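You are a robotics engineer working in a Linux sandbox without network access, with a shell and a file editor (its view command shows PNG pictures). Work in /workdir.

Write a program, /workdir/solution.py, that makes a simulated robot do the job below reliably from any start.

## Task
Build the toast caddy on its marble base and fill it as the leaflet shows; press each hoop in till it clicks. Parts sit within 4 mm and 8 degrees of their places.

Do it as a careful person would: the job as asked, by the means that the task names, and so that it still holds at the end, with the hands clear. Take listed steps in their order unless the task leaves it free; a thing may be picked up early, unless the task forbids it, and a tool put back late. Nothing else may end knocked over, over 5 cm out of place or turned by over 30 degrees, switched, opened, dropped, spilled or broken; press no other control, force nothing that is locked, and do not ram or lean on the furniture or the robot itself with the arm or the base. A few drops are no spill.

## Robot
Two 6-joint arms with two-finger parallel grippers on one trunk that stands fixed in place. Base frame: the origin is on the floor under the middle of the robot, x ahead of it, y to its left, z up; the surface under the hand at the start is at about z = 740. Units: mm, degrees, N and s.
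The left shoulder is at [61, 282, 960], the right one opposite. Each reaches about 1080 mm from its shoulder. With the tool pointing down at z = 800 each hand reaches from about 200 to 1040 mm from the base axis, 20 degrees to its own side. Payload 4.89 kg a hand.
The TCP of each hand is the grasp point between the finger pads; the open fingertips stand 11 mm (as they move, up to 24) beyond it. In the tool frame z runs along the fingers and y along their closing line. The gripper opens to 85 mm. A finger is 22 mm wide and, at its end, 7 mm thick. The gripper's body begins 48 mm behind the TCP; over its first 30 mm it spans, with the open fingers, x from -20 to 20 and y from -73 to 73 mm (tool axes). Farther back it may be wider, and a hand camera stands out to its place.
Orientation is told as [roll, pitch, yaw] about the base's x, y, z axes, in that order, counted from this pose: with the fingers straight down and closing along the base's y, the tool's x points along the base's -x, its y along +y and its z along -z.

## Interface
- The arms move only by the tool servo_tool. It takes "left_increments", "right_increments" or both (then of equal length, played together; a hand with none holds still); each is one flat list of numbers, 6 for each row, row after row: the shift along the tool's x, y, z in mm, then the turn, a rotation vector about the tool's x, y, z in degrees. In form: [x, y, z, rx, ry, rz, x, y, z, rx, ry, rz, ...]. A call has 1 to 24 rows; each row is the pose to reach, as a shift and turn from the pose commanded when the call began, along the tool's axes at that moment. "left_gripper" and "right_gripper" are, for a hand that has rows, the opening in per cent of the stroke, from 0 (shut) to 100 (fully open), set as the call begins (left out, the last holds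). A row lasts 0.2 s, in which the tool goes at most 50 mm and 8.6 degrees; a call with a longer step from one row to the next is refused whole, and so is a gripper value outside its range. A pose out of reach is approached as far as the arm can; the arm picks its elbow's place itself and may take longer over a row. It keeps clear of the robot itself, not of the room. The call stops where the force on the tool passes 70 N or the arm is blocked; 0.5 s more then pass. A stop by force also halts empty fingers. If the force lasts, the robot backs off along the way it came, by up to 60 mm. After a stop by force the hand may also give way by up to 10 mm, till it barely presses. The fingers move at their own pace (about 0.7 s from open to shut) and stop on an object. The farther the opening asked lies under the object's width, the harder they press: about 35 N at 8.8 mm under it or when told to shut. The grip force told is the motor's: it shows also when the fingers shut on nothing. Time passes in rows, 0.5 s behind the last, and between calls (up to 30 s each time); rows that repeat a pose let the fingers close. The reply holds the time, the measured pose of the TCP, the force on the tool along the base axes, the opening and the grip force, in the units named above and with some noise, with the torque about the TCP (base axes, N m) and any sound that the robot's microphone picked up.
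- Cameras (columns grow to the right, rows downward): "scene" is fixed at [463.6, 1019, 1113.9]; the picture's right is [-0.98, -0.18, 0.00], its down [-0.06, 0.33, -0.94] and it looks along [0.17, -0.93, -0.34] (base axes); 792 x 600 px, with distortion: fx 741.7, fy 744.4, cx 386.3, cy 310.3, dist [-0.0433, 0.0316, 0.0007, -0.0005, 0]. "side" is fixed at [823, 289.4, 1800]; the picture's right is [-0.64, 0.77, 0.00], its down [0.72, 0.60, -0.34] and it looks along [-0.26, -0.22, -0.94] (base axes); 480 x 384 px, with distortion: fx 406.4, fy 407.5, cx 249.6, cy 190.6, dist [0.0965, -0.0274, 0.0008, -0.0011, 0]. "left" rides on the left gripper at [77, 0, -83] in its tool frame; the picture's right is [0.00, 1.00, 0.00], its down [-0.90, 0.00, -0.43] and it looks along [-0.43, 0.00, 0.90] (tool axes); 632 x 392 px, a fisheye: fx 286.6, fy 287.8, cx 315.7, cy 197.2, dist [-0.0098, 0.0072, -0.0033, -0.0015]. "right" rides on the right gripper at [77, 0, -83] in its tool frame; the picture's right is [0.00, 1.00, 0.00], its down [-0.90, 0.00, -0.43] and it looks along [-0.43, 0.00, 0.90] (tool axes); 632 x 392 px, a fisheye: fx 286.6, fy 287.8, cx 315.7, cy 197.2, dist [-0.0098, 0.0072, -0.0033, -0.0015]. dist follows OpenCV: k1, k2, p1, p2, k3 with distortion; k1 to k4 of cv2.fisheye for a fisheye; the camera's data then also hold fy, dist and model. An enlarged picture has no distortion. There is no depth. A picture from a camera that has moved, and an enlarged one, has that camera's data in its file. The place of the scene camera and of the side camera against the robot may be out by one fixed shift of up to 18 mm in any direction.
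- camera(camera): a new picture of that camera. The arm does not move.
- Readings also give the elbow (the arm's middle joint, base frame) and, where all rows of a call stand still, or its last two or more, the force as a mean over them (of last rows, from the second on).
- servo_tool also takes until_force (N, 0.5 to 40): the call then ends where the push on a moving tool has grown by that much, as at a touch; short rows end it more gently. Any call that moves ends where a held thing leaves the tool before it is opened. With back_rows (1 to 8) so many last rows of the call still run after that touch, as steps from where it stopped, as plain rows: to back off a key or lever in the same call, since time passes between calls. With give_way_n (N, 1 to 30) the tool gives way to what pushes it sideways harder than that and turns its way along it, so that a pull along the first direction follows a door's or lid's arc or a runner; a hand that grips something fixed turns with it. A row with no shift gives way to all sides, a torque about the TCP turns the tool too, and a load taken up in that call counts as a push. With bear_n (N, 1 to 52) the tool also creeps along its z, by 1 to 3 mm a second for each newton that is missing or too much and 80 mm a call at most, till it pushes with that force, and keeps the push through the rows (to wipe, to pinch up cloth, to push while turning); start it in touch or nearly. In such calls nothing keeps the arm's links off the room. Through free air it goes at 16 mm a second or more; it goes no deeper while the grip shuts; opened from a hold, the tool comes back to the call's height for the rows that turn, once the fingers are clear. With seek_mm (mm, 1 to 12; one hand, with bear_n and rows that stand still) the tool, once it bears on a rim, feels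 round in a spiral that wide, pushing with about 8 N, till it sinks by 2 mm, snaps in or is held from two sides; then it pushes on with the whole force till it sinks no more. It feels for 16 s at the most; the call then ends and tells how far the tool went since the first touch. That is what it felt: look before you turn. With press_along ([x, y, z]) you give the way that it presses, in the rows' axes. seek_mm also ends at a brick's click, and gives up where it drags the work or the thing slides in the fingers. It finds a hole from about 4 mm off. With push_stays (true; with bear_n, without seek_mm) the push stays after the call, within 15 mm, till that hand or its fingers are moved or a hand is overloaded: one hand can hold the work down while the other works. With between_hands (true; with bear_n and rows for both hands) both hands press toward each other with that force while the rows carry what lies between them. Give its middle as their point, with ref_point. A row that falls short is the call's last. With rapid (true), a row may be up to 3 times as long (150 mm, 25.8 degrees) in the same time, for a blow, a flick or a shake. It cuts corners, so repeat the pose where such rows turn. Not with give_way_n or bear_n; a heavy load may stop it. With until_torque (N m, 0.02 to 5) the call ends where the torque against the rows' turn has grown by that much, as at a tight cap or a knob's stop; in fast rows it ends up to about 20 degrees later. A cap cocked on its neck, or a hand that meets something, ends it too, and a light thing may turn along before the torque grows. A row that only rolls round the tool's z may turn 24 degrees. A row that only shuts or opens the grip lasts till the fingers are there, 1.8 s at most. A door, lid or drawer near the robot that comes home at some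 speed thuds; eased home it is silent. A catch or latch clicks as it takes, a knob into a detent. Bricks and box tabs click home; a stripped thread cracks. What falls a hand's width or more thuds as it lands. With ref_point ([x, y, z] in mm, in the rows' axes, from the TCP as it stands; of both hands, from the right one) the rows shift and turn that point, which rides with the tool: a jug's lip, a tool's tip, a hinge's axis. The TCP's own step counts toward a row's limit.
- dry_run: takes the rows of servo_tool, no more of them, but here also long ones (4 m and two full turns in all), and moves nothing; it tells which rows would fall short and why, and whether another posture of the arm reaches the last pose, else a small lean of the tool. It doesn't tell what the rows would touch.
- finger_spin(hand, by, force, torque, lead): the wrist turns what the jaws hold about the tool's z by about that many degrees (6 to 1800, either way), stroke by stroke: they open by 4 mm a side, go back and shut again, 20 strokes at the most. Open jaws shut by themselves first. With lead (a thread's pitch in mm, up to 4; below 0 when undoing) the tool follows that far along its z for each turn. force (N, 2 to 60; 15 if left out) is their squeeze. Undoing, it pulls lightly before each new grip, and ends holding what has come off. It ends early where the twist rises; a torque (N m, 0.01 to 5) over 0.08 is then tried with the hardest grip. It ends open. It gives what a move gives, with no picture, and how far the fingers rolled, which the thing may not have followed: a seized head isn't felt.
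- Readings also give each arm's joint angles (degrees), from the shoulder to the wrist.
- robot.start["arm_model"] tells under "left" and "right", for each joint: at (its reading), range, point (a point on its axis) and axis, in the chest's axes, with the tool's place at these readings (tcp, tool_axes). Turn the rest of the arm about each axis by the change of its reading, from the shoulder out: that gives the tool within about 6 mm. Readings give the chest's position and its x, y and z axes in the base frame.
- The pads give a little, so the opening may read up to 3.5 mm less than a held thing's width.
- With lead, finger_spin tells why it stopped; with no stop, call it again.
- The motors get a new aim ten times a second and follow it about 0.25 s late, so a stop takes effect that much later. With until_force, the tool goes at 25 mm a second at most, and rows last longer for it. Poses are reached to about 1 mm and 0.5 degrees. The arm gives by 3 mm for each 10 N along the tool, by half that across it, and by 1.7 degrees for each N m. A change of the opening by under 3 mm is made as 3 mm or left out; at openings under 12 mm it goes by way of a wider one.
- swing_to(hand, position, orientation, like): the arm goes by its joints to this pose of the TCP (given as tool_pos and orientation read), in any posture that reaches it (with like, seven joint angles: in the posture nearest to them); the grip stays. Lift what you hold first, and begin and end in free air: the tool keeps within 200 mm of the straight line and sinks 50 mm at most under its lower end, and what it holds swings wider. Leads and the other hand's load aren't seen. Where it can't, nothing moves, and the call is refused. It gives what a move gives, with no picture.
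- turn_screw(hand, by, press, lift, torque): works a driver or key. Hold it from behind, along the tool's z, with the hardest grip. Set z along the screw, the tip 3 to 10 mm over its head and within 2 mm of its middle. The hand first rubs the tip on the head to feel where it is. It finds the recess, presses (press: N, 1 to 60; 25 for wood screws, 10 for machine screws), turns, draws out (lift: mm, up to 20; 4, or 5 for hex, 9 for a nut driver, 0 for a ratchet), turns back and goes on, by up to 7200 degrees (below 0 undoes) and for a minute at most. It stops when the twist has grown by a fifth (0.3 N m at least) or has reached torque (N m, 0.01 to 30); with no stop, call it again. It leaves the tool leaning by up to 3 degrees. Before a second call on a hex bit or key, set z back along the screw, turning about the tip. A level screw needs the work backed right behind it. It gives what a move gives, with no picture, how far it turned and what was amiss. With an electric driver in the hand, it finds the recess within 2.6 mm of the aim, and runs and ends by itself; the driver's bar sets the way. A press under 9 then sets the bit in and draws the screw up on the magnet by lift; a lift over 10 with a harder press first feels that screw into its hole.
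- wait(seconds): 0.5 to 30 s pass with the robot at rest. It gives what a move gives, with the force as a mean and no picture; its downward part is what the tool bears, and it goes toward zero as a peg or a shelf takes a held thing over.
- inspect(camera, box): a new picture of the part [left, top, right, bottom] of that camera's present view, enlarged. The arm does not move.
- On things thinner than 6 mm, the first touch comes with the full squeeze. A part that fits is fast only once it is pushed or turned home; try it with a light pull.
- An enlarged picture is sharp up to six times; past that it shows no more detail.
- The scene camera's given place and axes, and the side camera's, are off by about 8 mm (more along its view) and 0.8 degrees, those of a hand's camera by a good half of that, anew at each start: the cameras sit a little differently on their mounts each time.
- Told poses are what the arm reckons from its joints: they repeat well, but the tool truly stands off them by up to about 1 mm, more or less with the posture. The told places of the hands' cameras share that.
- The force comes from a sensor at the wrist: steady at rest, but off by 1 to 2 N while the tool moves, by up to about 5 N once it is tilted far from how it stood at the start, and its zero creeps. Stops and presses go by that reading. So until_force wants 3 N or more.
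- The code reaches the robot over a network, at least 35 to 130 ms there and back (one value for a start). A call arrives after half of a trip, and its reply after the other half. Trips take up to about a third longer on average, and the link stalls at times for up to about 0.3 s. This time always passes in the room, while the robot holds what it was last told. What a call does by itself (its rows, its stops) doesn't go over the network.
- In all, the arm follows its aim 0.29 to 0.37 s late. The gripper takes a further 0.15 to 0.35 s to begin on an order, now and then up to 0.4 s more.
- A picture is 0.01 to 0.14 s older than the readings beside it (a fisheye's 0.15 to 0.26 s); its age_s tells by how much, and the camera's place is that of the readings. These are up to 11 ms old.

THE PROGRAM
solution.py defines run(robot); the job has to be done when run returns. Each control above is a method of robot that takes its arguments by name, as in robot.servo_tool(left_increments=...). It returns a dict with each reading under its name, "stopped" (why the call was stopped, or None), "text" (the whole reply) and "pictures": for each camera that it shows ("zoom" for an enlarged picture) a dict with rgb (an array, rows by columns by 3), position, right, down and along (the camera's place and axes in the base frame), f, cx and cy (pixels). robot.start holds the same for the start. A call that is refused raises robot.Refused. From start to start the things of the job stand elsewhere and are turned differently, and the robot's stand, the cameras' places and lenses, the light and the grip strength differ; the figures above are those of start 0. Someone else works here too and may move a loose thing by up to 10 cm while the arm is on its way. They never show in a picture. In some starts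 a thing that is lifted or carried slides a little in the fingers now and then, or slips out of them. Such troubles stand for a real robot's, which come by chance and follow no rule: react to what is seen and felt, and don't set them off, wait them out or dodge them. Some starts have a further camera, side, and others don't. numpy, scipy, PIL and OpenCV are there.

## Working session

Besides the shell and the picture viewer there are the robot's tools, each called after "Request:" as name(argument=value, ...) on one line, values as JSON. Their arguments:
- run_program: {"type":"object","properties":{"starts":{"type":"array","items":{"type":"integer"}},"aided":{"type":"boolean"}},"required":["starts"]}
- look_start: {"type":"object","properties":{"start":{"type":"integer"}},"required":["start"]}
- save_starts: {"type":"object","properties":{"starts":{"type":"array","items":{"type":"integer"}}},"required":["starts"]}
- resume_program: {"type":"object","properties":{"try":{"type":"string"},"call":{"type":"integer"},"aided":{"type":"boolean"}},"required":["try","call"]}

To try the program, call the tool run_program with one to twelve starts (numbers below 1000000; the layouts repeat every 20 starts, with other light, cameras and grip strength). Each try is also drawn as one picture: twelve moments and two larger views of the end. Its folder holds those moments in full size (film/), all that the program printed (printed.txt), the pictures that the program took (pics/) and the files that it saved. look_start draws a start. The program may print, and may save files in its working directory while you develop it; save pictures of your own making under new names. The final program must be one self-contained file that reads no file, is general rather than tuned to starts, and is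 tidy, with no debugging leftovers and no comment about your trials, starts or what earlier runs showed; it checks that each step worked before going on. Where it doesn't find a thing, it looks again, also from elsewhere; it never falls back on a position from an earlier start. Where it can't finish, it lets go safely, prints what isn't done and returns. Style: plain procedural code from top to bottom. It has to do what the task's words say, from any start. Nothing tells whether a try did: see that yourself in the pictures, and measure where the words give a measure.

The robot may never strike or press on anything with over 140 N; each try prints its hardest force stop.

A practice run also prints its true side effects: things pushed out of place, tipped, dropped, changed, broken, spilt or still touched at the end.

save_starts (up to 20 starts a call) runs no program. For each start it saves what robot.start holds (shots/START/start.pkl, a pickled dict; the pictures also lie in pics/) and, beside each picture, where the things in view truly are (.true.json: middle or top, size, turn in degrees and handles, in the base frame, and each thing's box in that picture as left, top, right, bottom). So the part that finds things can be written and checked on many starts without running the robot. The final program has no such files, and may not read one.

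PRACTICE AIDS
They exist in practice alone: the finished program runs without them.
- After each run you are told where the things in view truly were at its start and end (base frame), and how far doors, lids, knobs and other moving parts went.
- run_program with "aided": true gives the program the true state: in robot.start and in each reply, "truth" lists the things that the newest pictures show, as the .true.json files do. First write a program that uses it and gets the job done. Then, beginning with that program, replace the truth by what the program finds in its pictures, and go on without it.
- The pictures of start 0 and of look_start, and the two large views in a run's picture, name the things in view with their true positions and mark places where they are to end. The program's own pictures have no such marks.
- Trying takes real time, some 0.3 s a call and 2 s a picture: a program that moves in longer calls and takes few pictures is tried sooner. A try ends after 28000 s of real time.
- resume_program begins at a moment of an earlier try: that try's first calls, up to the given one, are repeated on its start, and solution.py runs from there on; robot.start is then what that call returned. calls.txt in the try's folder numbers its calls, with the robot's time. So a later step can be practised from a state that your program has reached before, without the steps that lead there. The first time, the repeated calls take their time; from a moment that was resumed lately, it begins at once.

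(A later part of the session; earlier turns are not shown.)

View /workdir/v/scene0.png

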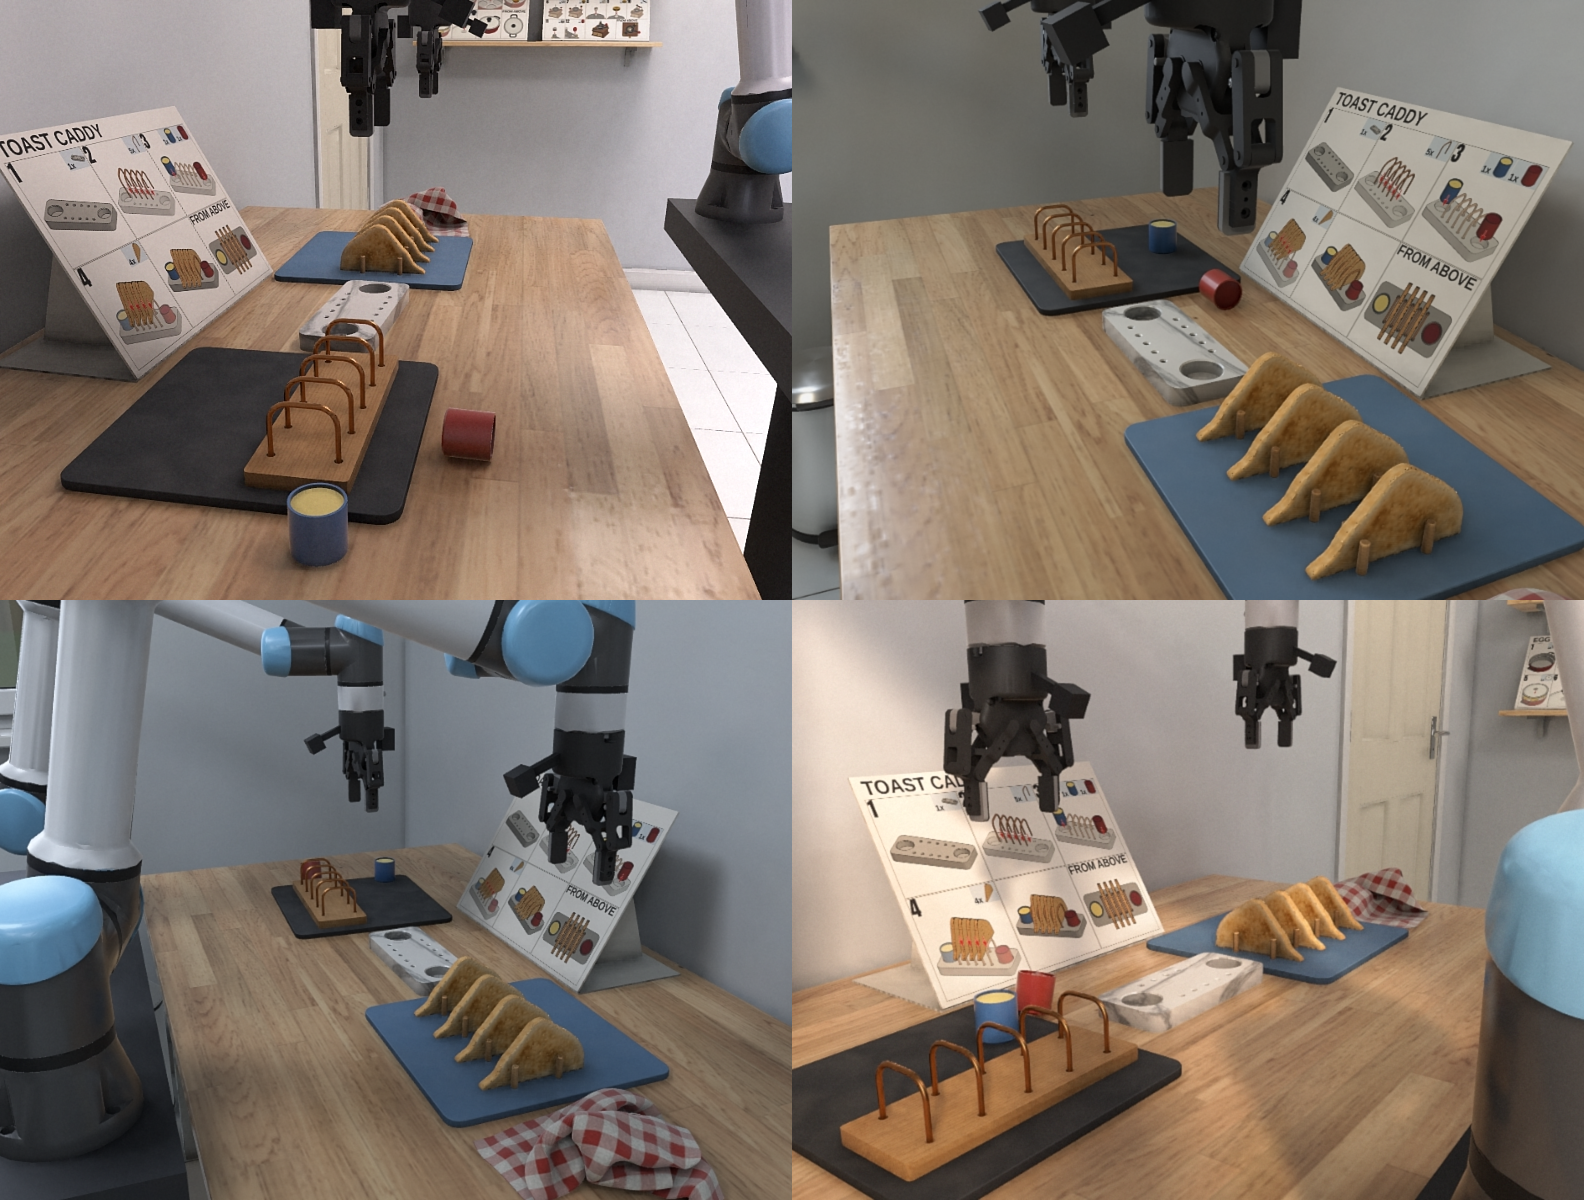

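View /workdir/v/scene4.png

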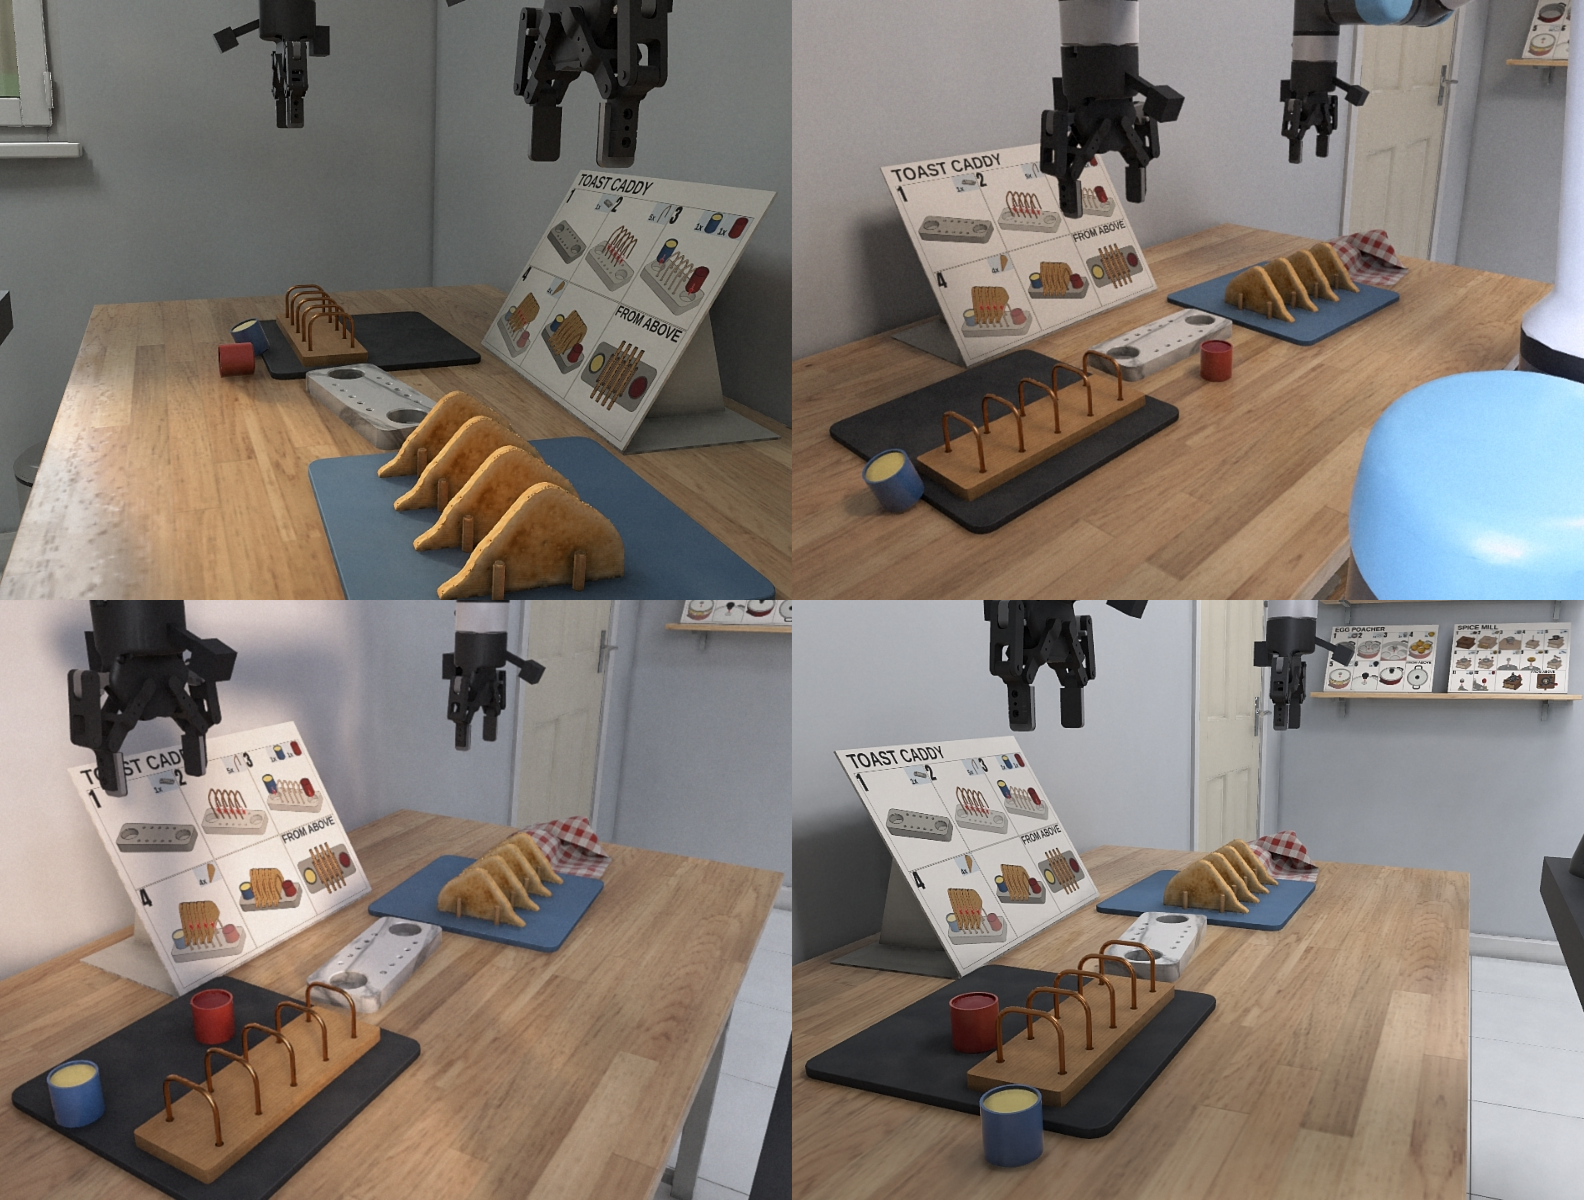

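```bash
cd /workdir; cat > solution.py <<'E'
import numpy as np, cv2, pickle
def save(n,p): cv2.imwrite(n+'.png',p['rgb'][:,:,::-1])
def run(robot):
    print(robot.start.keys())
    r=robot.inspect(camera='scene',box=[440,70,792,410]); print(r['text']); print(r.keys()); print({k:(v if k!='rgb' else v.shape) for k,v in r['pictures']['zoom'].items()})
    r=robot.inspect(camera='scene',box=[440,200,720,400])
    r=robot.inspect(camera='scene',box=[600,100,780,250])
    r=robot.inspect(camera='scene',box=[290,280,490,420])
    r=robot.inspect(camera='scene',box=[190,190,360,310])
    r=robot.inspect(camera='scene',box=[390,340,690,590])
    r=robot.inspect(camera='scene',box=[340,200,470,320])
    r=robot.servo_tool(left_increments=[0,0,0,0,0,0]); print(r['text']); print(r.keys(), r['pictures'].keys())
    r=robot.camera(camera='left'); print(r['text']); print(r['pictures'].keys())
    r=robot.inspect(camera='left',box=[100,100,300,240]);print({k:(v if k!='rgb' else v.shape) for k,v in r['pictures']['zoom'].items()})
    r=robot.dry_run(left_increments=[0,0,100,0,0,0]); print(r)
E
```

```text
(no output)
```

Request:
run_program(starts=[1], aided=true)

```text
start 1: the program ran to its end; ended at 2 s after 11 calls; force stops 0; side effects: none; picture: runs/002_start1/film.png
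truly, at the start (base frame, mm): marble caddy base middle [654.0, -17.0, 751.0], turned 2.0 degrees; red jam pot middle [776.0, 102.0, 762.0], turned 2.0 degrees; blue butter pot middle [775.0, 313.0, 772.0], turned 8.0 degrees; toast triangle middle [674.0, -207.0, 788.0], turned 0.0 degrees; toast triangle middle [674.0, -273.0, 788.0], turned 0.0 degrees; toast triangle middle [674.0, -339.0, 788.0], turned 0.0 degrees; toast triangle middle [674.0, -405.0, 788.0], turned 0.0 degrees; copper hoop middle [623.0, 396.0, 783.0], turned 1.0 degrees; copper hoop middle [625.0, 346.0, 783.0], turned 1.0 degrees; copper hoop middle [626.0, 296.0, 783.0], turned 1.0 degrees; copper hoop middle [627.0, 246.0, 783.0], turned 1.0 degrees; copper hoop middle [628.0, 196.0, 783.0], turned 1.0 degrees; black parts board middle [686.0, 297.0, 752.0], turned -89.0 degrees; blue cooling board middle [693.0, -306.0, 759.0], turned -90.0 degrees; napkin middle [676.0, -570.0, 763.0], its own corners [[683.0, -585.0, 741.0], [739.0, -651.0, 745.0], [752.0, -579.0, 771.0], [557.0, -483.0, 743.0]], 23% lying open; leaflet middle [954.0, -4.0, 873.0], turned -90.0 degrees
truly, at the end (base frame, mm): marble caddy base middle [654.0, -17.0, 751.0], turned 2.0 degrees; red jam pot middle [776.0, 102.0, 762.0], turned 2.0 degrees; blue butter pot middle [775.0, 313.0, 772.0], turned 8.0 degrees; toast triangle middle [674.0, -207.0, 788.0], turned 0.0 degrees; toast triangle middle [674.0, -273.0, 788.0], turned 0.0 degrees; toast triangle middle [674.0, -339.0, 788.0], turned 0.0 degrees; toast triangle middle [674.0, -405.0, 788.0], turned 0.0 degrees; copper hoop middle [623.0, 396.0, 783.0], turned 1.0 degrees; copper hoop middle [625.0, 346.0, 783.0], turned 1.0 degrees; copper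 hoop middle [626.0, 296.0, 783.0], turned 1.0 degrees; copper hoop middle [627.0, 246.0, 783.0], turned 1.0 degrees; copper hoop middle [628.0, 196.0, 783.0], turned 1.0 degrees; black parts board middle [686.0, 297.0, 752.0], turned -89.0 degrees; blue cooling board middle [693.0, -306.0, 759.0], turned -90.0 degrees; napkin middle [676.0, -570.0, 763.0], its own corners [[683.0, -585.0, 741.0], [739.0, -651.0, 745.0], [752.0, -579.0, 771.0], [557.0, -483.0, 743.0]], 23% lying open; leaflet middle [954.0, -4.0, 873.0], turned -90.0 degrees
very row is in reach': '', 'truth': [{'name': 'marble caddy base', 'centre': [654.0, -17.0, 751.0], 'size': [95.0, 226.0, 22.0], 'yaw': 2.0, 'tilt': 0, 'foot_top_z': [740.0, 762.0]}, {'name': 'red jam pot', 'centre': [776.0, 102.0, 762.0], 'size': [44.0, 44.0, 44.0], 'yaw': 2.0, 'tilt': 90, 'foot_top_z': [732.0, 791.0]}, {'name': 'blue butter pot', 'centre': [775.0, 313.0, 772.0], 'size': [44.0, 44.0, 44.0], 'yaw': 8.0, 'tilt': 0, 'foot_top_z': [750.0, 794.0]}, {'name': 'toast triangle', 'centre': [674.0, -207.0, 788.0], 'size': [135.0, 12.0, 76.0], 'yaw': 0.0, 'tilt': 0, 'foot_top_z': [750.0, 826.0]}, {'name': 'toast triangle', 'centre': [674.0, -273.0, 788.0], 'size': [135.0, 12.0, 76.0], 'yaw': 0.0, 'tilt': 0, 'foot_top_z': [750.0, 826.0]}, {'name': 'toast triangle', 'centre': [674.0, -339.0, 788.0], 'size': [135.0, 12.0, 76.0], 'yaw': 0.0, 'tilt': 0, 'foot_top_z': [750.0, 826.0]}, {'name': 'toast triangle', 'centre': [674.0, -405.0, 788.0], 'size': [135.0, 12.0, 76.0], 'yaw': 0.0, 'tilt': 0, 'foot_top_z': [750.0, 826.0]}, {'name': 'copper hoop', 'centre': [623.0, 396.0, 783.0], 'size': [65.0, 5.0, 66.0], 'yaw': 1.0, 'tilt': 0, 'foot_top_z': [750.0, 816.0]}, {'name': 'copper hoop', 'centre': [625.0, 346.0, 783.0], 'size': [65.0, 5.0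, 66.0], 'yaw': 1.0, 'tilt': 0, 'foot_top_z': [750.0, 816.0]}, {'name': 'copper hoop', 'centre': [626.0, 296.0, 783.0], 'size': [65.0, 5.0, 66.0], 'yaw': 1.0, 'tilt': 0, 'foot_top_z': [750.0, 816.0]}, {'name': 'copper hoop', 'centre': [627.0, 246.0, 783.0], 'size': [65.0, 5.0, 66.0], 'yaw': 1.0, 'tilt': 0, 'foot_top_z': [750.0, 817.0]}, {'name': 'copper hoop', 'centre': [628.0, 196.0, 783.0], 'size': [65.0, 5.0, 66.0], 'yaw': 1.0, 'tilt': 0, 'foot_top_z': [750.0, 817.0]}, {'name': 'black parts board', 'centre': [686.0, 297.0, 752.0], 'size': [300.0, 300.0, 24.0], 'yaw': -89.0, 'tilt': 0, 'foot_top_z': [740.0, 764.0]}, {'name': 'blue cooling board', 'centre': [693.0, -306.0, 759.0], 'size': [300.0, 300.0, 38.0], 'yaw': -90.0, 'tilt': 0, 'foot_top_z': [740.0, 778.0]}, {'name': 'napkin', 'centre': [676.0, -570.0, 763.0], 'corners': [[567.0, -595.0, 746.0], [717.0, -666.0, 748.0], [762.0, -540.0, 750.0], [557.0, -483.0, 743.0]], 'top_z': 819.0, 'own_corners': [[683.0, -585.0, 741.0], [739.0, -651.0, 745.0], [752.0, -579.0, 771.0], [557.0, -483.0, 743.0]], 'lies_open': 0.23}, {'name': 'leaflet', 'centre': [954.0, -4.0, 873.0], 'size': [420.0, 193.0, 265.0], 'yaw': -90.0, 'tilt': 0, 'foot_top_z': [740.0, 1005.0]}], 'pictures': {}}
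```

```bash
cd /workdir; ls -R runs; head -c 3500 runs/002_start1/printed.txt; cat runs/002_start1/calls.txt
```

```text
runs:
002_start1

runs/002_start1:
calls.txt
film
film.png
pics
printed.txt
solution.py

runs/002_start1/film:
00_0s.png
01_0s.png
02_0s.png
03_0s.png
04_0s.png
05_0s.png
06_2s.png
07_2s.png
08_2s.png
09_2s.png
10_2s.png
11_2s.png

runs/002_start1/pics:
000_left.json
000_left.png
000_right.json
000_right.png
000_scene.json
000_scene.png
000_side.json
000_side.png
001_zoom.json
001_zoom.png
002_zoom.json
002_zoom.png
003_zoom.json
003_zoom.png
004_zoom.json
004_zoom.png
005_zoom.json
005_zoom.png
006_zoom.json
006_zoom.png
007_zoom.json
007_zoom.png
009_left.json
009_left.png
010_zoom.json
010_zoom.png
dict_keys(['stopped', 'text', 'clock', 'left_tool_pos', 'left_orientation', 'left_wrist_force', 'left_wrist_torque', 'left_width', 'left_gripper_force', 'left_joint angles', 'left_elbow', 'right_tool_pos', 'right_orientation', 'right_wrist_force', 'right_wrist_torque', 'right_width', 'right_gripper_force', 'right_joint angles', 'right_elbow', 'chest position', 'chest axes', 'truth', 'pictures', 'arm_model'])
1.75 times; it has an f, cx and cy of its own
dict_keys(['stopped', 'text', '1.75 times; it has an f, cx and cy of its own', 'truth', 'pictures'])
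{'position': array([ 334.3, -794.8, 1165.7]), 'right': array([ 0.9247, -0.3808,  0.    ]), 'down': array([-0.1522, -0.3697, -0.9166]), 'along': array([ 0.349 ,  0.8475, -0.3998]), 'f': 1369.6, 'cx': 62.0, 'cy': 424.9, 'age_s': 0.067, 'rgb': (600, 792, 3)}
clock: 1.4
left_tool_pos: [591.5, 164.2, 1010.7]
left_orientation: [-0.1, 0.0, 0.0]
left_wrist_force: [0.0, -0.1, 0.2]
left_mean force: [-0.06, 0.0, -0.07]
left_wrist_torque: [0.02, 0.0, 0.0]
left_width: 85.0
left_gripper_force: 0.1
left_joint angles: [12.5, 13.7, 0.0, 94.1, 107.9, 89.9, 12.5]
left_elbow: [157.0, 391.0, 1373.0]
right_tool_pos: [543.1, -340.0, 1025.7]
right_orientation: [0.1, 0.0, 0.0]
right_wrist_force: [0.0, 0.0, -0.1]
right_mean force: [0.01, 0.01, -0.03]
right_wrist_torque: [-0.01, 0.01, 0.0]
right_width: 85.0
right_gripper_force: 0.1
right_joint angles: [-6.5, -0.4, 0.0, 107.8, 107.4, 89.9, -6.5]
right_elbow: [57.9, -413.1, 1384.9]
left joints allow a turn about the tool's z of: [180.0, -160.0]
chest position: [-0.0, -0.0, 959.9]
chest axes: [[1.0, 0.0, 0.0], [0.0, 1.0, 0.0], [0.0, 0.0, 1.0]]
dict_keys(['stopped', 'text', 'clock', 'left_tool_pos', 'left_orientation', 'left_wrist_force', 'left_mean force', 'left_wrist_torque', 'left_width', 'left_gripper_force', 'left_joint angles', 'left_elbow', 'right_tool_pos', 'right_orientation', 'right_wrist_force', 'right_mean force', 'right_wrist_torque', 'right_width', 'right_gripper_force', 'right_joint angles', 'right_elbow', "left joints allow a turn about the tool's z of", 'chest position', 'chest axes', 'truth', 'pictures']) dict_keys([])
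taken
dict_keys(['left'])
{'position': array([ 514.9,  165.6, 1093.6]), 'right': array([-1.2e-03,  1.0e+00, -9.0e-04]), 'down': array([0.9026, 0.0015, 0.4306]), 'along': array([ 4.306e-01, -3.000e-04, -9.026e-01]), 'f': 672.1, 'cx': 668.8, 'cy': 402.9, 'age_s': 0.206, 'rgb': (632, 632, 3)}
{'stopped': None, 'text': 'every row is in reach', 'every row is in reach': '', 'truth': [{'name': 'marble caddy base', 'centre': [654.0, -17.0, 751.0], 'size': [95.0, 226.0, 22.0], 'yaw': 2.0, 'tilt': 0, 'foot_top_z': [740.0, 762.0]}, {'name': 'red jam pot', 'centre': [776.0, 102.0, 762.0], 'size': [44.0, 44.0, 44.0], 'yaw': 2.0, 'tilt': 90, 'foot_top_z': [732.0, 791.0]}, {'name': 'blue butter pot', 'centre': [775.0, 313.0, 772.0], 'size': [44.0, 44.0, 44.0], 'yaw': 8.0, 'tilt': 0, 'foot_top_z': [750.0, 794.0]}, {'name': 'toast triangle', 'centre': [674.0, -207.0, 788.0], 'size': [135.0, 12.0, 76.0], 'yaw': 0.0, 'tilt': 0, 'foot_top_z': [750.0, 826.0]}, {'name': 'toast triangle', 'centre': [674.0, -273.0, 788.0], 'size': [135.0, 12.0, 76.0], 'yaw': 0.0, 'tilt': 0, 'foot_top_z': [750.0, 826.0]}, {'name': 'toast triangle', 'centre': [674.0, -339.0, 788.0], 'size': [135.0, 12.0, 76.0], 'yaw': 0.0, 'tilt': 0, 'foot_top_z': [750.0, 826.0]}, {'name': 'toast triangle', 'centre': [674.0, -405.0, 788.0], 'size': [135.0, 12.0, 76.0], 'yaw': 0.0, 'tilt': 0, 'fo1 0.1 s inspect
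2 0.1 s inspect
3 0.2 s inspect
4 0.3 s inspect
5 0.3 s inspect
6 0.4 s inspect
7 0.5 s inspect
8 1.4 s servo_tool
9 1.4 s camera
10 1.5 s inspect
11 1.5 s dry_run
```

View /workdir/runs/002_start1/pics/001_zoom.png

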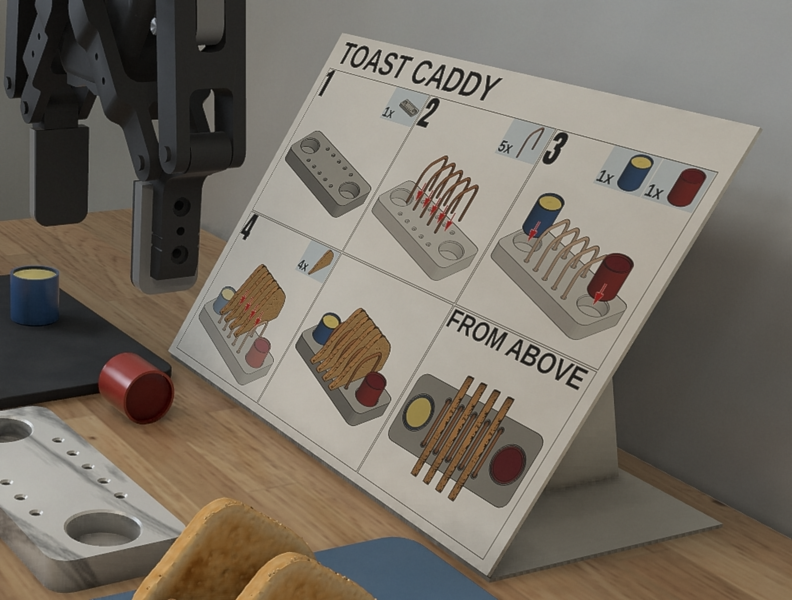

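View /workdir/runs/002_start1/pics/002_zoom.png

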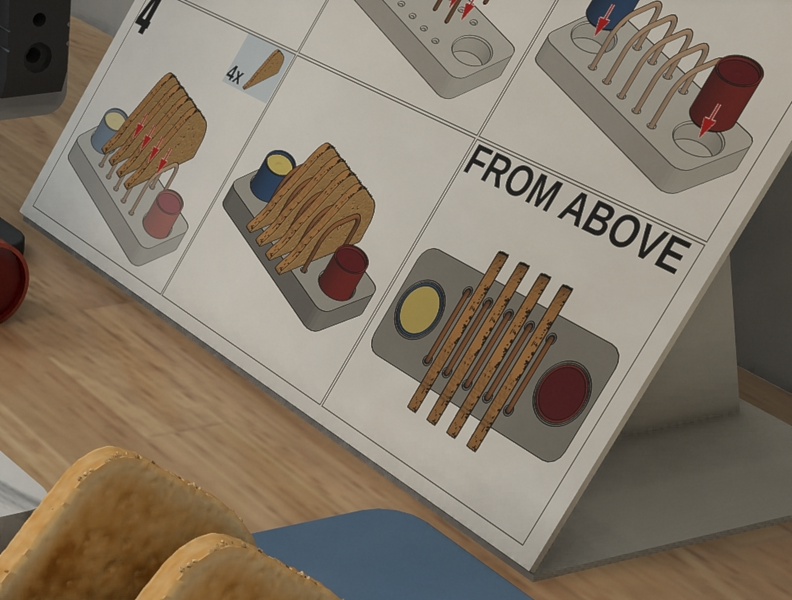

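View /workdir/runs/002_start1/pics/004_zoom.png

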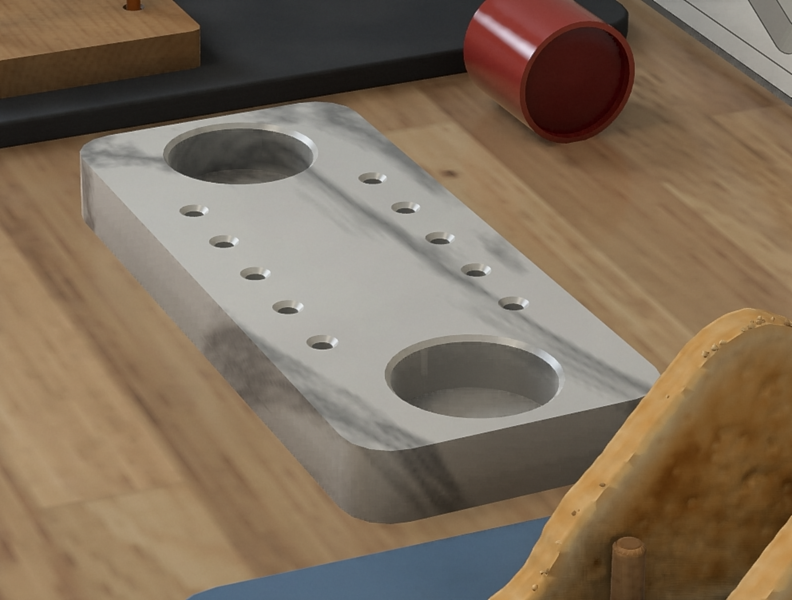

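View /workdir/runs/002_start1/pics/005_zoom.png

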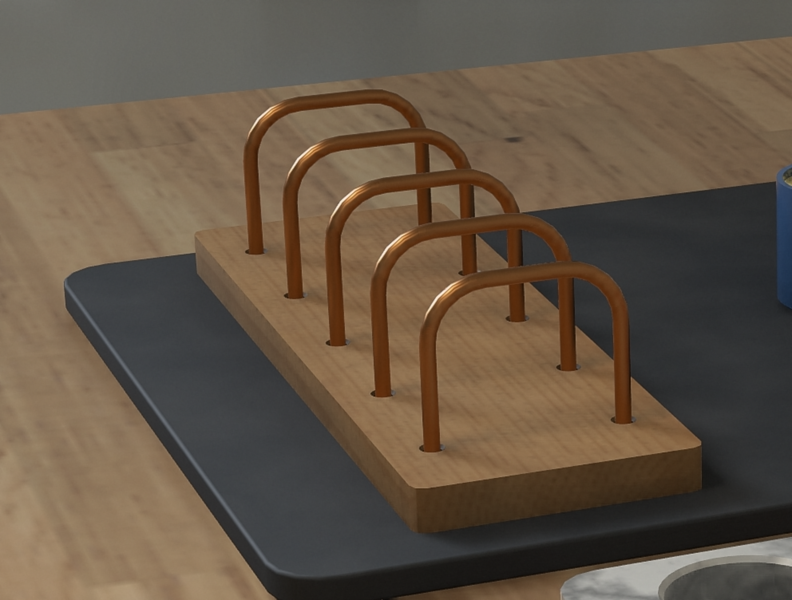

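View /workdir/runs/002_start1/pics/007_zoom.png

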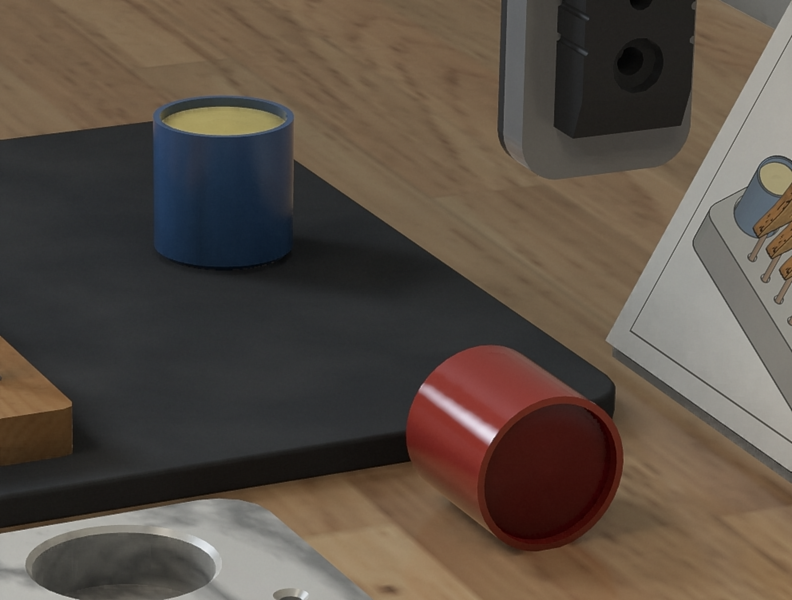

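View /workdir/runs/002_start1/film.png

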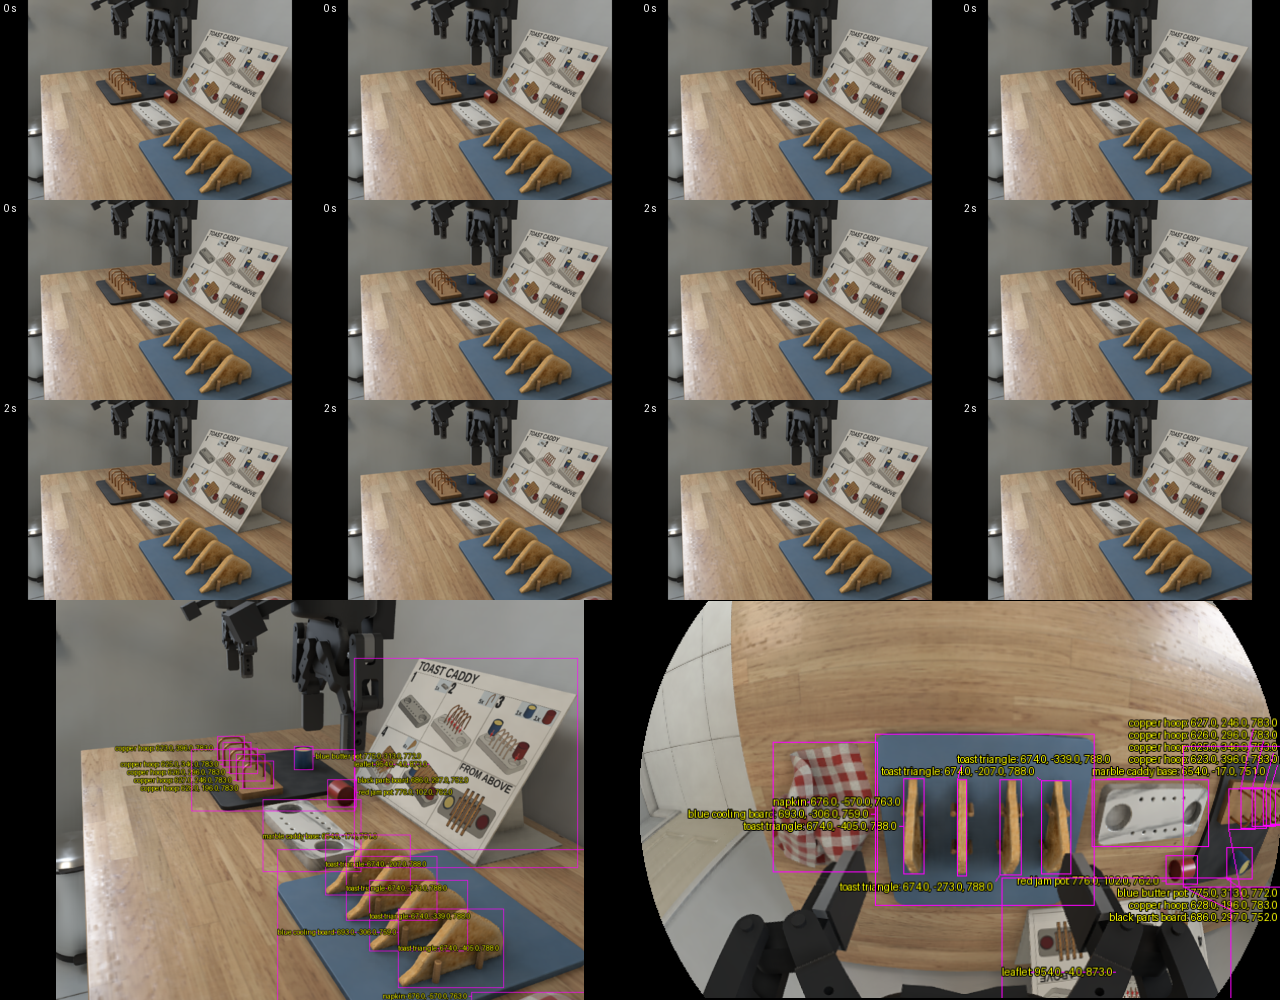

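```bash
cd /workdir; cat > leaf.py <<'E'
import cv2,numpy as np,json,pickle
ims=[]
for s in range(20):
    im=cv2.imread(f'shots/{s}/pics/000_scene.png')
    T=[t for t in json.load(open(f'shots/{s}/pics/000_scene.true.json'))['things'] if t['name']=='leaflet']
    g=cv2.GaussianBlur(im,(0,0),1)
    d=pickle.load(open(f'shots/{s}/start.pkl','rb'))['pictures']['scene']
    B=[t for t in json.load(open(f'shots/{s}/pics/000_side.true.json'))['things'] if 'cooling' in t['name']][0]['centre']
    x0=B[0]+172; y0=B[1]+305
    if T: x0=T[0]['centre'][0]-96; y0=T[0]['centre'][1]
    u,v=np.meshgrid(np.linspace(250,-250,330),np.linspace(330,-10,230))
    P=np.stack([x0+v*0.45,y0+u,740+v*0.89],-1)-d['position']
    z=P@d['along']; mx=(P@d['right']/z*d['f']+d['cx']).astype('f4'); my=(P@d['down']/z*d['f']+d['cy']).astype('f4')
    ims.append(cv2.remap(im,mx,my,cv2.INTER_CUBIC))
cv2.imwrite('v/leaf.png',np.vstack([np.hstack(ims[i:i+5]) for i in range(0,20,5)]))
E
python3 leaf.py
```

```text
(no output)
```

View /workdir/v/leaf.png

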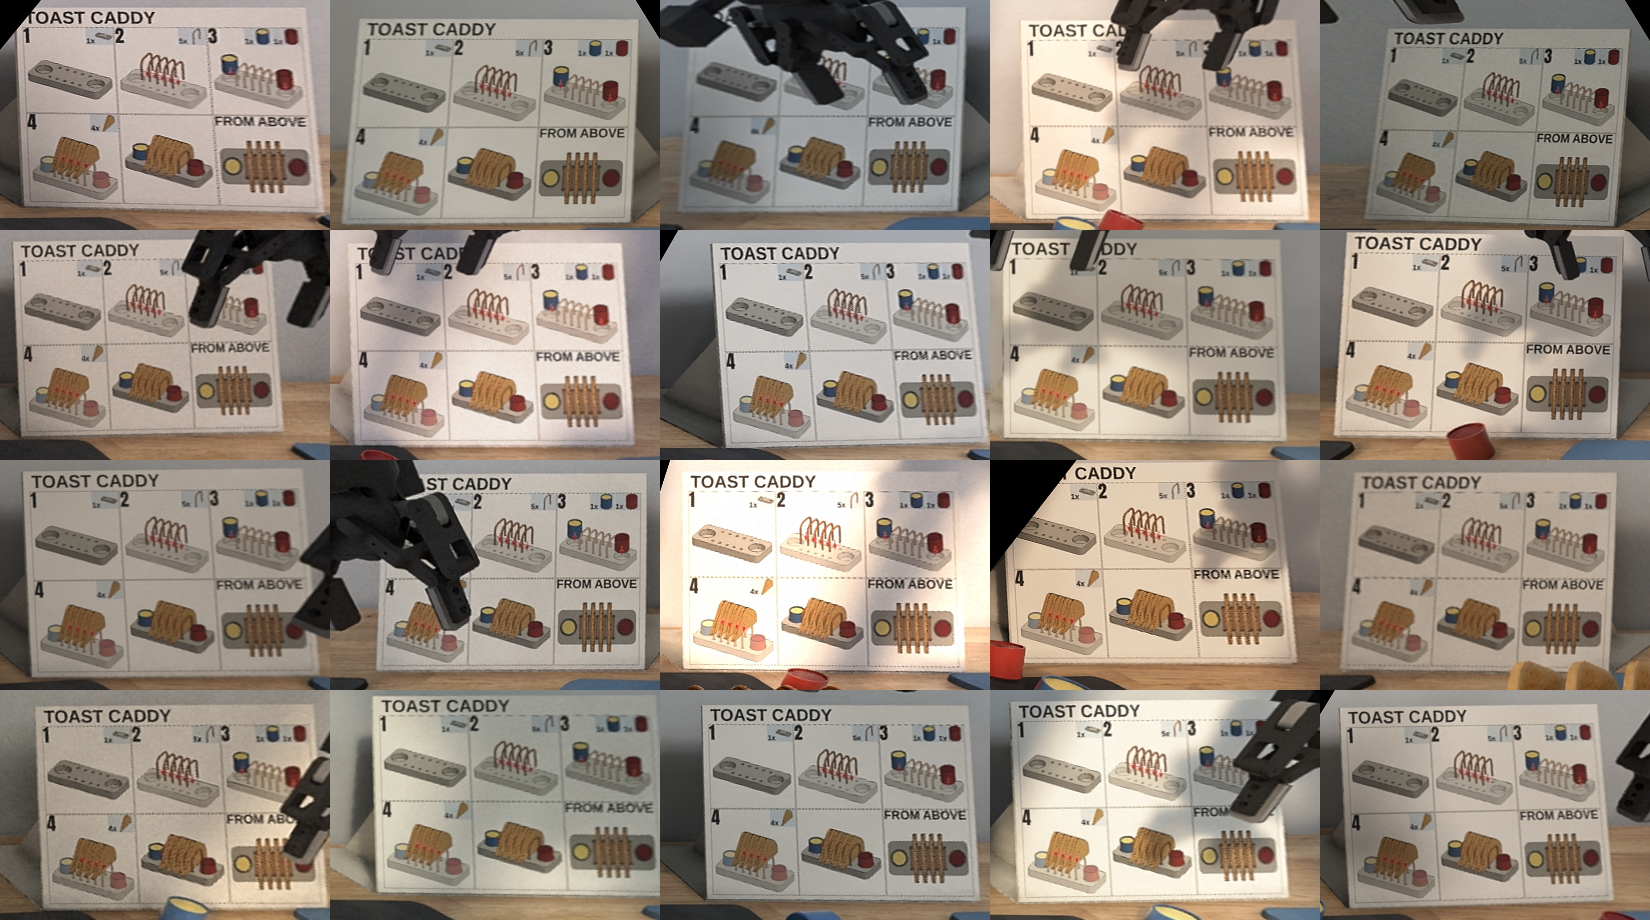

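```bash
cd /workdir; mkdir -p dev; cat > dev/lib0.py <<'E'
import numpy as np, cv2, pickle, time
from scipy.spatial.transform import Rotation as Rot
DOWN=np.diag([-1.,1.,-1.])
S={}
def rx(a): return Rot.from_euler('x',a,degrees=True).as_matrix()
def ry(a): return Rot.from_euler('y',a,degrees=True).as_matrix()
def rz(a): return Rot.from_euler('z',a,degrees=True).as_matrix()
def pose(h):
    r=S['r']; return np.array(r[h+'_tool_pos']),Rot.from_euler('xyz',r[h+'_orientation'],degrees=True).as_matrix()@DOWN
def servo(h,rows,grip=None,**kw):
    a={h+'_increments':[float(x) for x in np.ravel(rows)]}
    if grip is not None: a[h+'_gripper']=float(np.clip(grip/85*100,0,100))
    S['r']=S['robot'].servo_tool(**a,**kw); return S['r']
def move(h,p,R=None,grip=None,step=40,turn=7.5,hold=0,**kw):
    while True:
        p0,R0=pose(h); R1=R0 if R is None else R
        d=R0.T@(np.array(p,float)-p0); w=Rot.from_matrix(R0.T@R1).as_rotvec(degrees=True)
        n=max(1,int(np.ceil(max(np.linalg.norm(d)/step,np.linalg.norm(w)/turn))))
        m=min(n,24-hold)
        rows=[np.r_[d,w]*(i+1)/n for i in range(m)]
        if m==n: rows+= [rows[-1]]*hold
        r=servo(h,rows,grip,**kw)
        if m==n or r['stopped']: return r
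def show(tag,h):
    r=S['r']; print(tag,'t',r['clock'],r[h+'_tool_pos'],r[h+'_orientation'],'F',r[h+'_wrist_force'],'T',r[h+'_wrist_torque'],'w',r[h+'_width'],r[h+'_gripper_force'],'stop',r['stopped'],[ (k,r[k]) for k in r if not k.startswith(('left_','right_','chest','text','truth','pictures','clock','stopped','left joints','right joints'))])
def proj(pic,P):
    q=np.atleast_2d(P)-pic['position']; x,y,z=q@pic['right'],q@pic['down'],q@pic['along']
    if pic.get('model')=='fisheye':
        r=np.hypot(x,y)+1e-9; t=np.arctan2(r,z); k=pic['dist']; s=t*(1+k[0]*t**2+k[1]*t**4+k[2]*t**6+k[3]*t**8)/r
        return np.c_[x*s*pic['f']+pic['cx'],y*s*pic['fy']+pic['cy']]
    return np.c_[x/z*pic['f']+pic['cx'],y/z*pic['f']+pic['cy']]
def snap(c):
    p=S['robot'].camera(camera=c)['pictures'][c]; S[c]=p; return p
def zoom(c,pts,pad=5):
    pic=dict(S['robot'].start['pictures'][c])
    if c in('left','right'):
        p,R=pose(c); pic['position']=p+R@[77,0,-83]; pic['right']=R@[0,1,0]; pic['down']=R@[-.902,0,-.432]; pic['along']=R@[-.432,0,.902]
    uv=proj(pic,np.array(pts,float)); H,W=pic['rgb'].shape[:2]
    lo=np.clip(uv.min(0)-pad,0,[W,H]); hi=np.clip(uv.max(0)+pad,0,[W,H])
    z=S['robot'].inspect(camera=c,box=[int(lo[0]),int(lo[1]),int(hi[0]),int(hi[1])])['pictures']['zoom']
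    S.setdefault('log',[]).append((c,S['r'].get(c+'_tool_pos'),S['r'].get(c+'_orientation'),z))
    return z
def cube(c,s): return np.array(c)+np.array([[i,j,k] for i in(-1,1) for j in(-1,1) for k in(-1,1)])*np.array(s)/2
def truth(name): return [t for t in S['r']['truth'] if name in t['name']]
def lookat(h,target,dist,yaw=0,pitch=0,**kw):
    R=rz(yaw)@ry(pitch)@DOWN
    cam=np.array(target,float)-dist*(R@[-.432,0,.902])
    return move(h,cam-R@[77,0,-83],R,hold=2,**kw)
E
cat > dev/e1.py <<'E'
def run(robot):
    S['robot']=robot; S['r']=robot.start
    b=np.array(truth('marble')[0]['centre'])+[0,0,11]
    L=np.array(truth('leaflet')[0]['centre'])
    t=sorted([np.array(x['centre']) for x in truth('toast')],key=lambda c:c[1])
    hp=sorted([np.array(x['centre']) for x in truth('hoop')],key=lambda c:c[1])
    move('right',[450,-450,1050])
    lookat('left',L+[-40,-135,-70],300,0,-30); show('leaf','left'); snap('left')
    zoom('left',cube(L+[-50,-135,-70],[50,130,110]))
    zoom('left',cube(L+[-50,0,-70],[50,130,110]))
    for yaw,pitch in((0,25),(0,0),(50,0),(-50,0),(90,10),(0,-20)):
        lookat('left',b,260,yaw,pitch); show('base','left'); zoom('left',cube(b,[95,226,0]))
    snap('left')
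    move('left',pose('left')[0]+[0,100,80])
    lookat('left',hp[0],230,0,0); snap('left'); zoom('left',cube(hp[0],[70,110,70]))
    lookat('left',hp[0],230,70,-20); zoom('left',cube(hp[0],[70,30,70]))
    move('left',[550,400,1050],DOWN)
    lookat('right',t[0],260,0,0); snap('right'); zoom('right',cube(t[0],[140,100,80]))
    lookat('right',t[0],280,90,-25); snap('right'); zoom('right',cube(t[0],[140,20,80]))
    pickle.dump(S['log'],open('log.pkl','wb'))
E
cat dev/lib0.py dev/e1.py > solution.py
```

```text
(no output)
```

Request:
run_program(starts=[3], aided=true)

```text
start 3: the program ran to its end; ended at 42 s after 31 calls; force stops 0; side effects: none; picture: runs/003_start3/film.png
truly, at the start (base frame, mm): marble caddy base middle [568.0, 26.0, 751.0], turned 0.0 degrees; red jam pot middle [675.0, 174.0, 767.0], turned -171.0 degrees; blue butter pot middle [640.0, 258.0, 772.0], turned 98.0 degrees; toast triangle middle [575.0, -156.0, 788.0], turned 0.0 degrees; toast triangle middle [575.0, -222.0, 788.0], turned 0.0 degrees; toast triangle middle [575.0, -288.0, 788.0], turned 0.0 degrees; toast triangle middle [575.0, -354.0, 788.0], turned 0.0 degrees; copper hoop middle [530.0, 445.0, 783.0], turned 0.0 degrees; copper hoop middle [530.0, 395.0, 783.0], turned 0.0 degrees; copper hoop middle [530.0, 345.0, 783.0], turned 0.0 degrees; copper hoop middle [530.0, 295.0, 783.0], turned 0.0 degrees; copper hoop middle [530.0, 245.0, 783.0], turned 0.0 degrees; black parts board middle [590.0, 345.0, 752.0], turned -90.0 degrees; blue cooling board middle [594.0, -255.0, 759.0], turned -90.0 degrees; leaflet middle [860.0, 24.0, 873.0], turned -90.0 degrees; napkin middle [576.0, -520.0, 763.0], its own corners [[583.0, -535.0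, 741.0], [639.0, -601.0, 745.0], [652.0, -529.0, 771.0], [457.0, -433.0, 743.0]], 23% lying open
truly, at the end (base frame, mm): marble caddy base middle [568.0, 26.0, 751.0], turned 0.0 degrees; red jam pot middle [675.0, 174.0, 767.0], turned -171.0 degrees; blue butter pot middle [640.0, 258.0, 772.0], turned 98.0 degrees; toast triangle middle [575.0, -156.0, 788.0], turned 0.0 degrees; toast triangle middle [575.0, -222.0, 788.0], turned 0.0 degrees; toast triangle middle [575.0, -288.0, 788.0], turned 0.0 degrees; toast triangle middle [575.0, -354.0, 788.0], turned 0.0 degrees; copper hoop middle [530.0, 445.0, 783.0], turned 0.0 degrees; copper hoop middle [530.0, 395.0, 783.0], turned 0.0 degrees; copper hoop middle [530.0, 345.0, 783.0], turned 0.0 degrees; copper hoop middle [530.0, 295.0, 783.0], turned 0.0 degrees; copper hoop middle [530.0, 245.0, 783.0], turned 0.0 degrees; napkin middle [576.0, -520.0, 763.0], its own corners [[583.0, -535.0, 741.0], [639.0, -601.0, 745.0], [652.0, -529.0, 771.0], [457.0, -433.0, 743.0]], 23% lying open; blue cooling board middle [594.0, -255.0, 759.0], turned -90.0 degrees; black parts board middle [590.0, 345.0, 752.0], turned -90.0 degrees
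leaf t 5.1 [680.8, -110.9, 939.1] [-0.1, -29.9, 0.1] F [0.3, -0.2, 0.3] T [0.14, 0.0, 0.0] w 85.2 0.0 stop None []
base t 8.1 [600.0, 25.6, 914.1] [0.1, 24.8, -0.1] F [-0.3, 0.5, 0.0] T [-0.13, -0.01, 0.07] w 85.2 0.1 stop None []
base t 10.1 [532.2, 26.3, 914.1] [0.0, 0.0, 0.0] F [0.4, -0.1, 0.2] T [0.03, 0.04, 0.01] w 85.2 0.0 stop None []
base t 12.8 [546.1, -1.5, 913.4] [0.2, 0.0, 50.2] F [-0.5, 0.3, 0.1] T [-0.02, -0.05, 0.0] w 85.2 0.0 stop None []
base t 16.8 [544.8, 53.3, 913.2] [-0.1, -0.2, -50.0] F [0.1, -0.4, 0.1] T [0.08, -0.01, 0.03] w 85.2 0.1 stop None []
base t 21.8 [568.0, 18.3, 917.8] [0.0, 10.0, 89.9] F [-0.7, 0.5, -0.5] T [-0.08, -0.11, 0.03] w 85.2 0.1 stop None []
base t 25.6 [483.1, 25.3, 892.6] [0.1, -20.0, 0.1] F [0.5, -0.5, 0.0] T [0.16, 0.01, 0.0] w 85.2 0.1 stop None []
```

```bash
cd /workdir; ls runs/003_start3 runs/003_start3/pics/*.png; cat > m.py <<'E'
#!/usr/bin/env python3
import sys,cv2,numpy as np
# m.py out cols cell files...
out,cols,cell=sys.argv[1],int(sys.argv[2]),int(sys.argv[3]); ims=[]
for f in sys.argv[4:]:
    im=cv2.imread(f); s=cell/im.shape[1]; im=cv2.resize(im,None,fx=s,fy=s,interpolation=cv2.INTER_AREA if s<1 else cv2.INTER_CUBIC)[:,:cell]
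    cv2.putText(im,'/'.join(f.split('/')[-3:]).replace('pics/','').replace('.png','')[-34:],(3,14),0,.45,(0,255,255),1); ims.append(im)
rows=[]
for i in range(0,len(ims),cols):
    r=ims[i:i+cols]; H=max(x.shape[0] for x in r); c=np.zeros((H,cell*cols,3),np.uint8)
    for j,x in enumerate(r): c[:x.shape[0],j*cell:j*cell+x.shape[1]]=x
    rows.append(c)
cv2.imwrite(out,np.vstack(rows))
E
chmod +x m.py; cd runs/003_start3/pics; /workdir/m.py /workdir/v/a.png 3 560 $(ls *zoom.png | head -6);  /workdir/m.py /workdir/v/b.png 3 560 $(ls *zoom.png | tail -6)
```

```text
runs/003_start3/pics/000_left.png
runs/003_start3/pics/000_right.png
runs/003_start3/pics/000_scene.png
runs/003_start3/pics/000_side.png
runs/003_start3/pics/004_left.png
runs/003_start3/pics/005_zoom.png
runs/003_start3/pics/006_zoom.png
runs/003_start3/pics/008_zoom.png
runs/003_start3/pics/011_zoom.png
runs/003_start3/pics/013_zoom.png
runs/003_start3/pics/016_zoom.png
runs/003_start3/pics/019_zoom.png
runs/003_start3/pics/021_zoom.png
runs/003_start3/pics/022_left.png
runs/003_start3/pics/026_left.png
runs/003_start3/pics/027_zoom.png
runs/003_start3/pics/030_zoom.png
runs/003_start3/pics/033_right.png
runs/003_start3/pics/035_zoom.png
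runs/003_start3/pics/037_right.png
runs/003_start3/pics/038_zoom.png

runs/003_start3:
calls.txt
film
film.png
log.pkl
pics
printed.txt
solution.py
```

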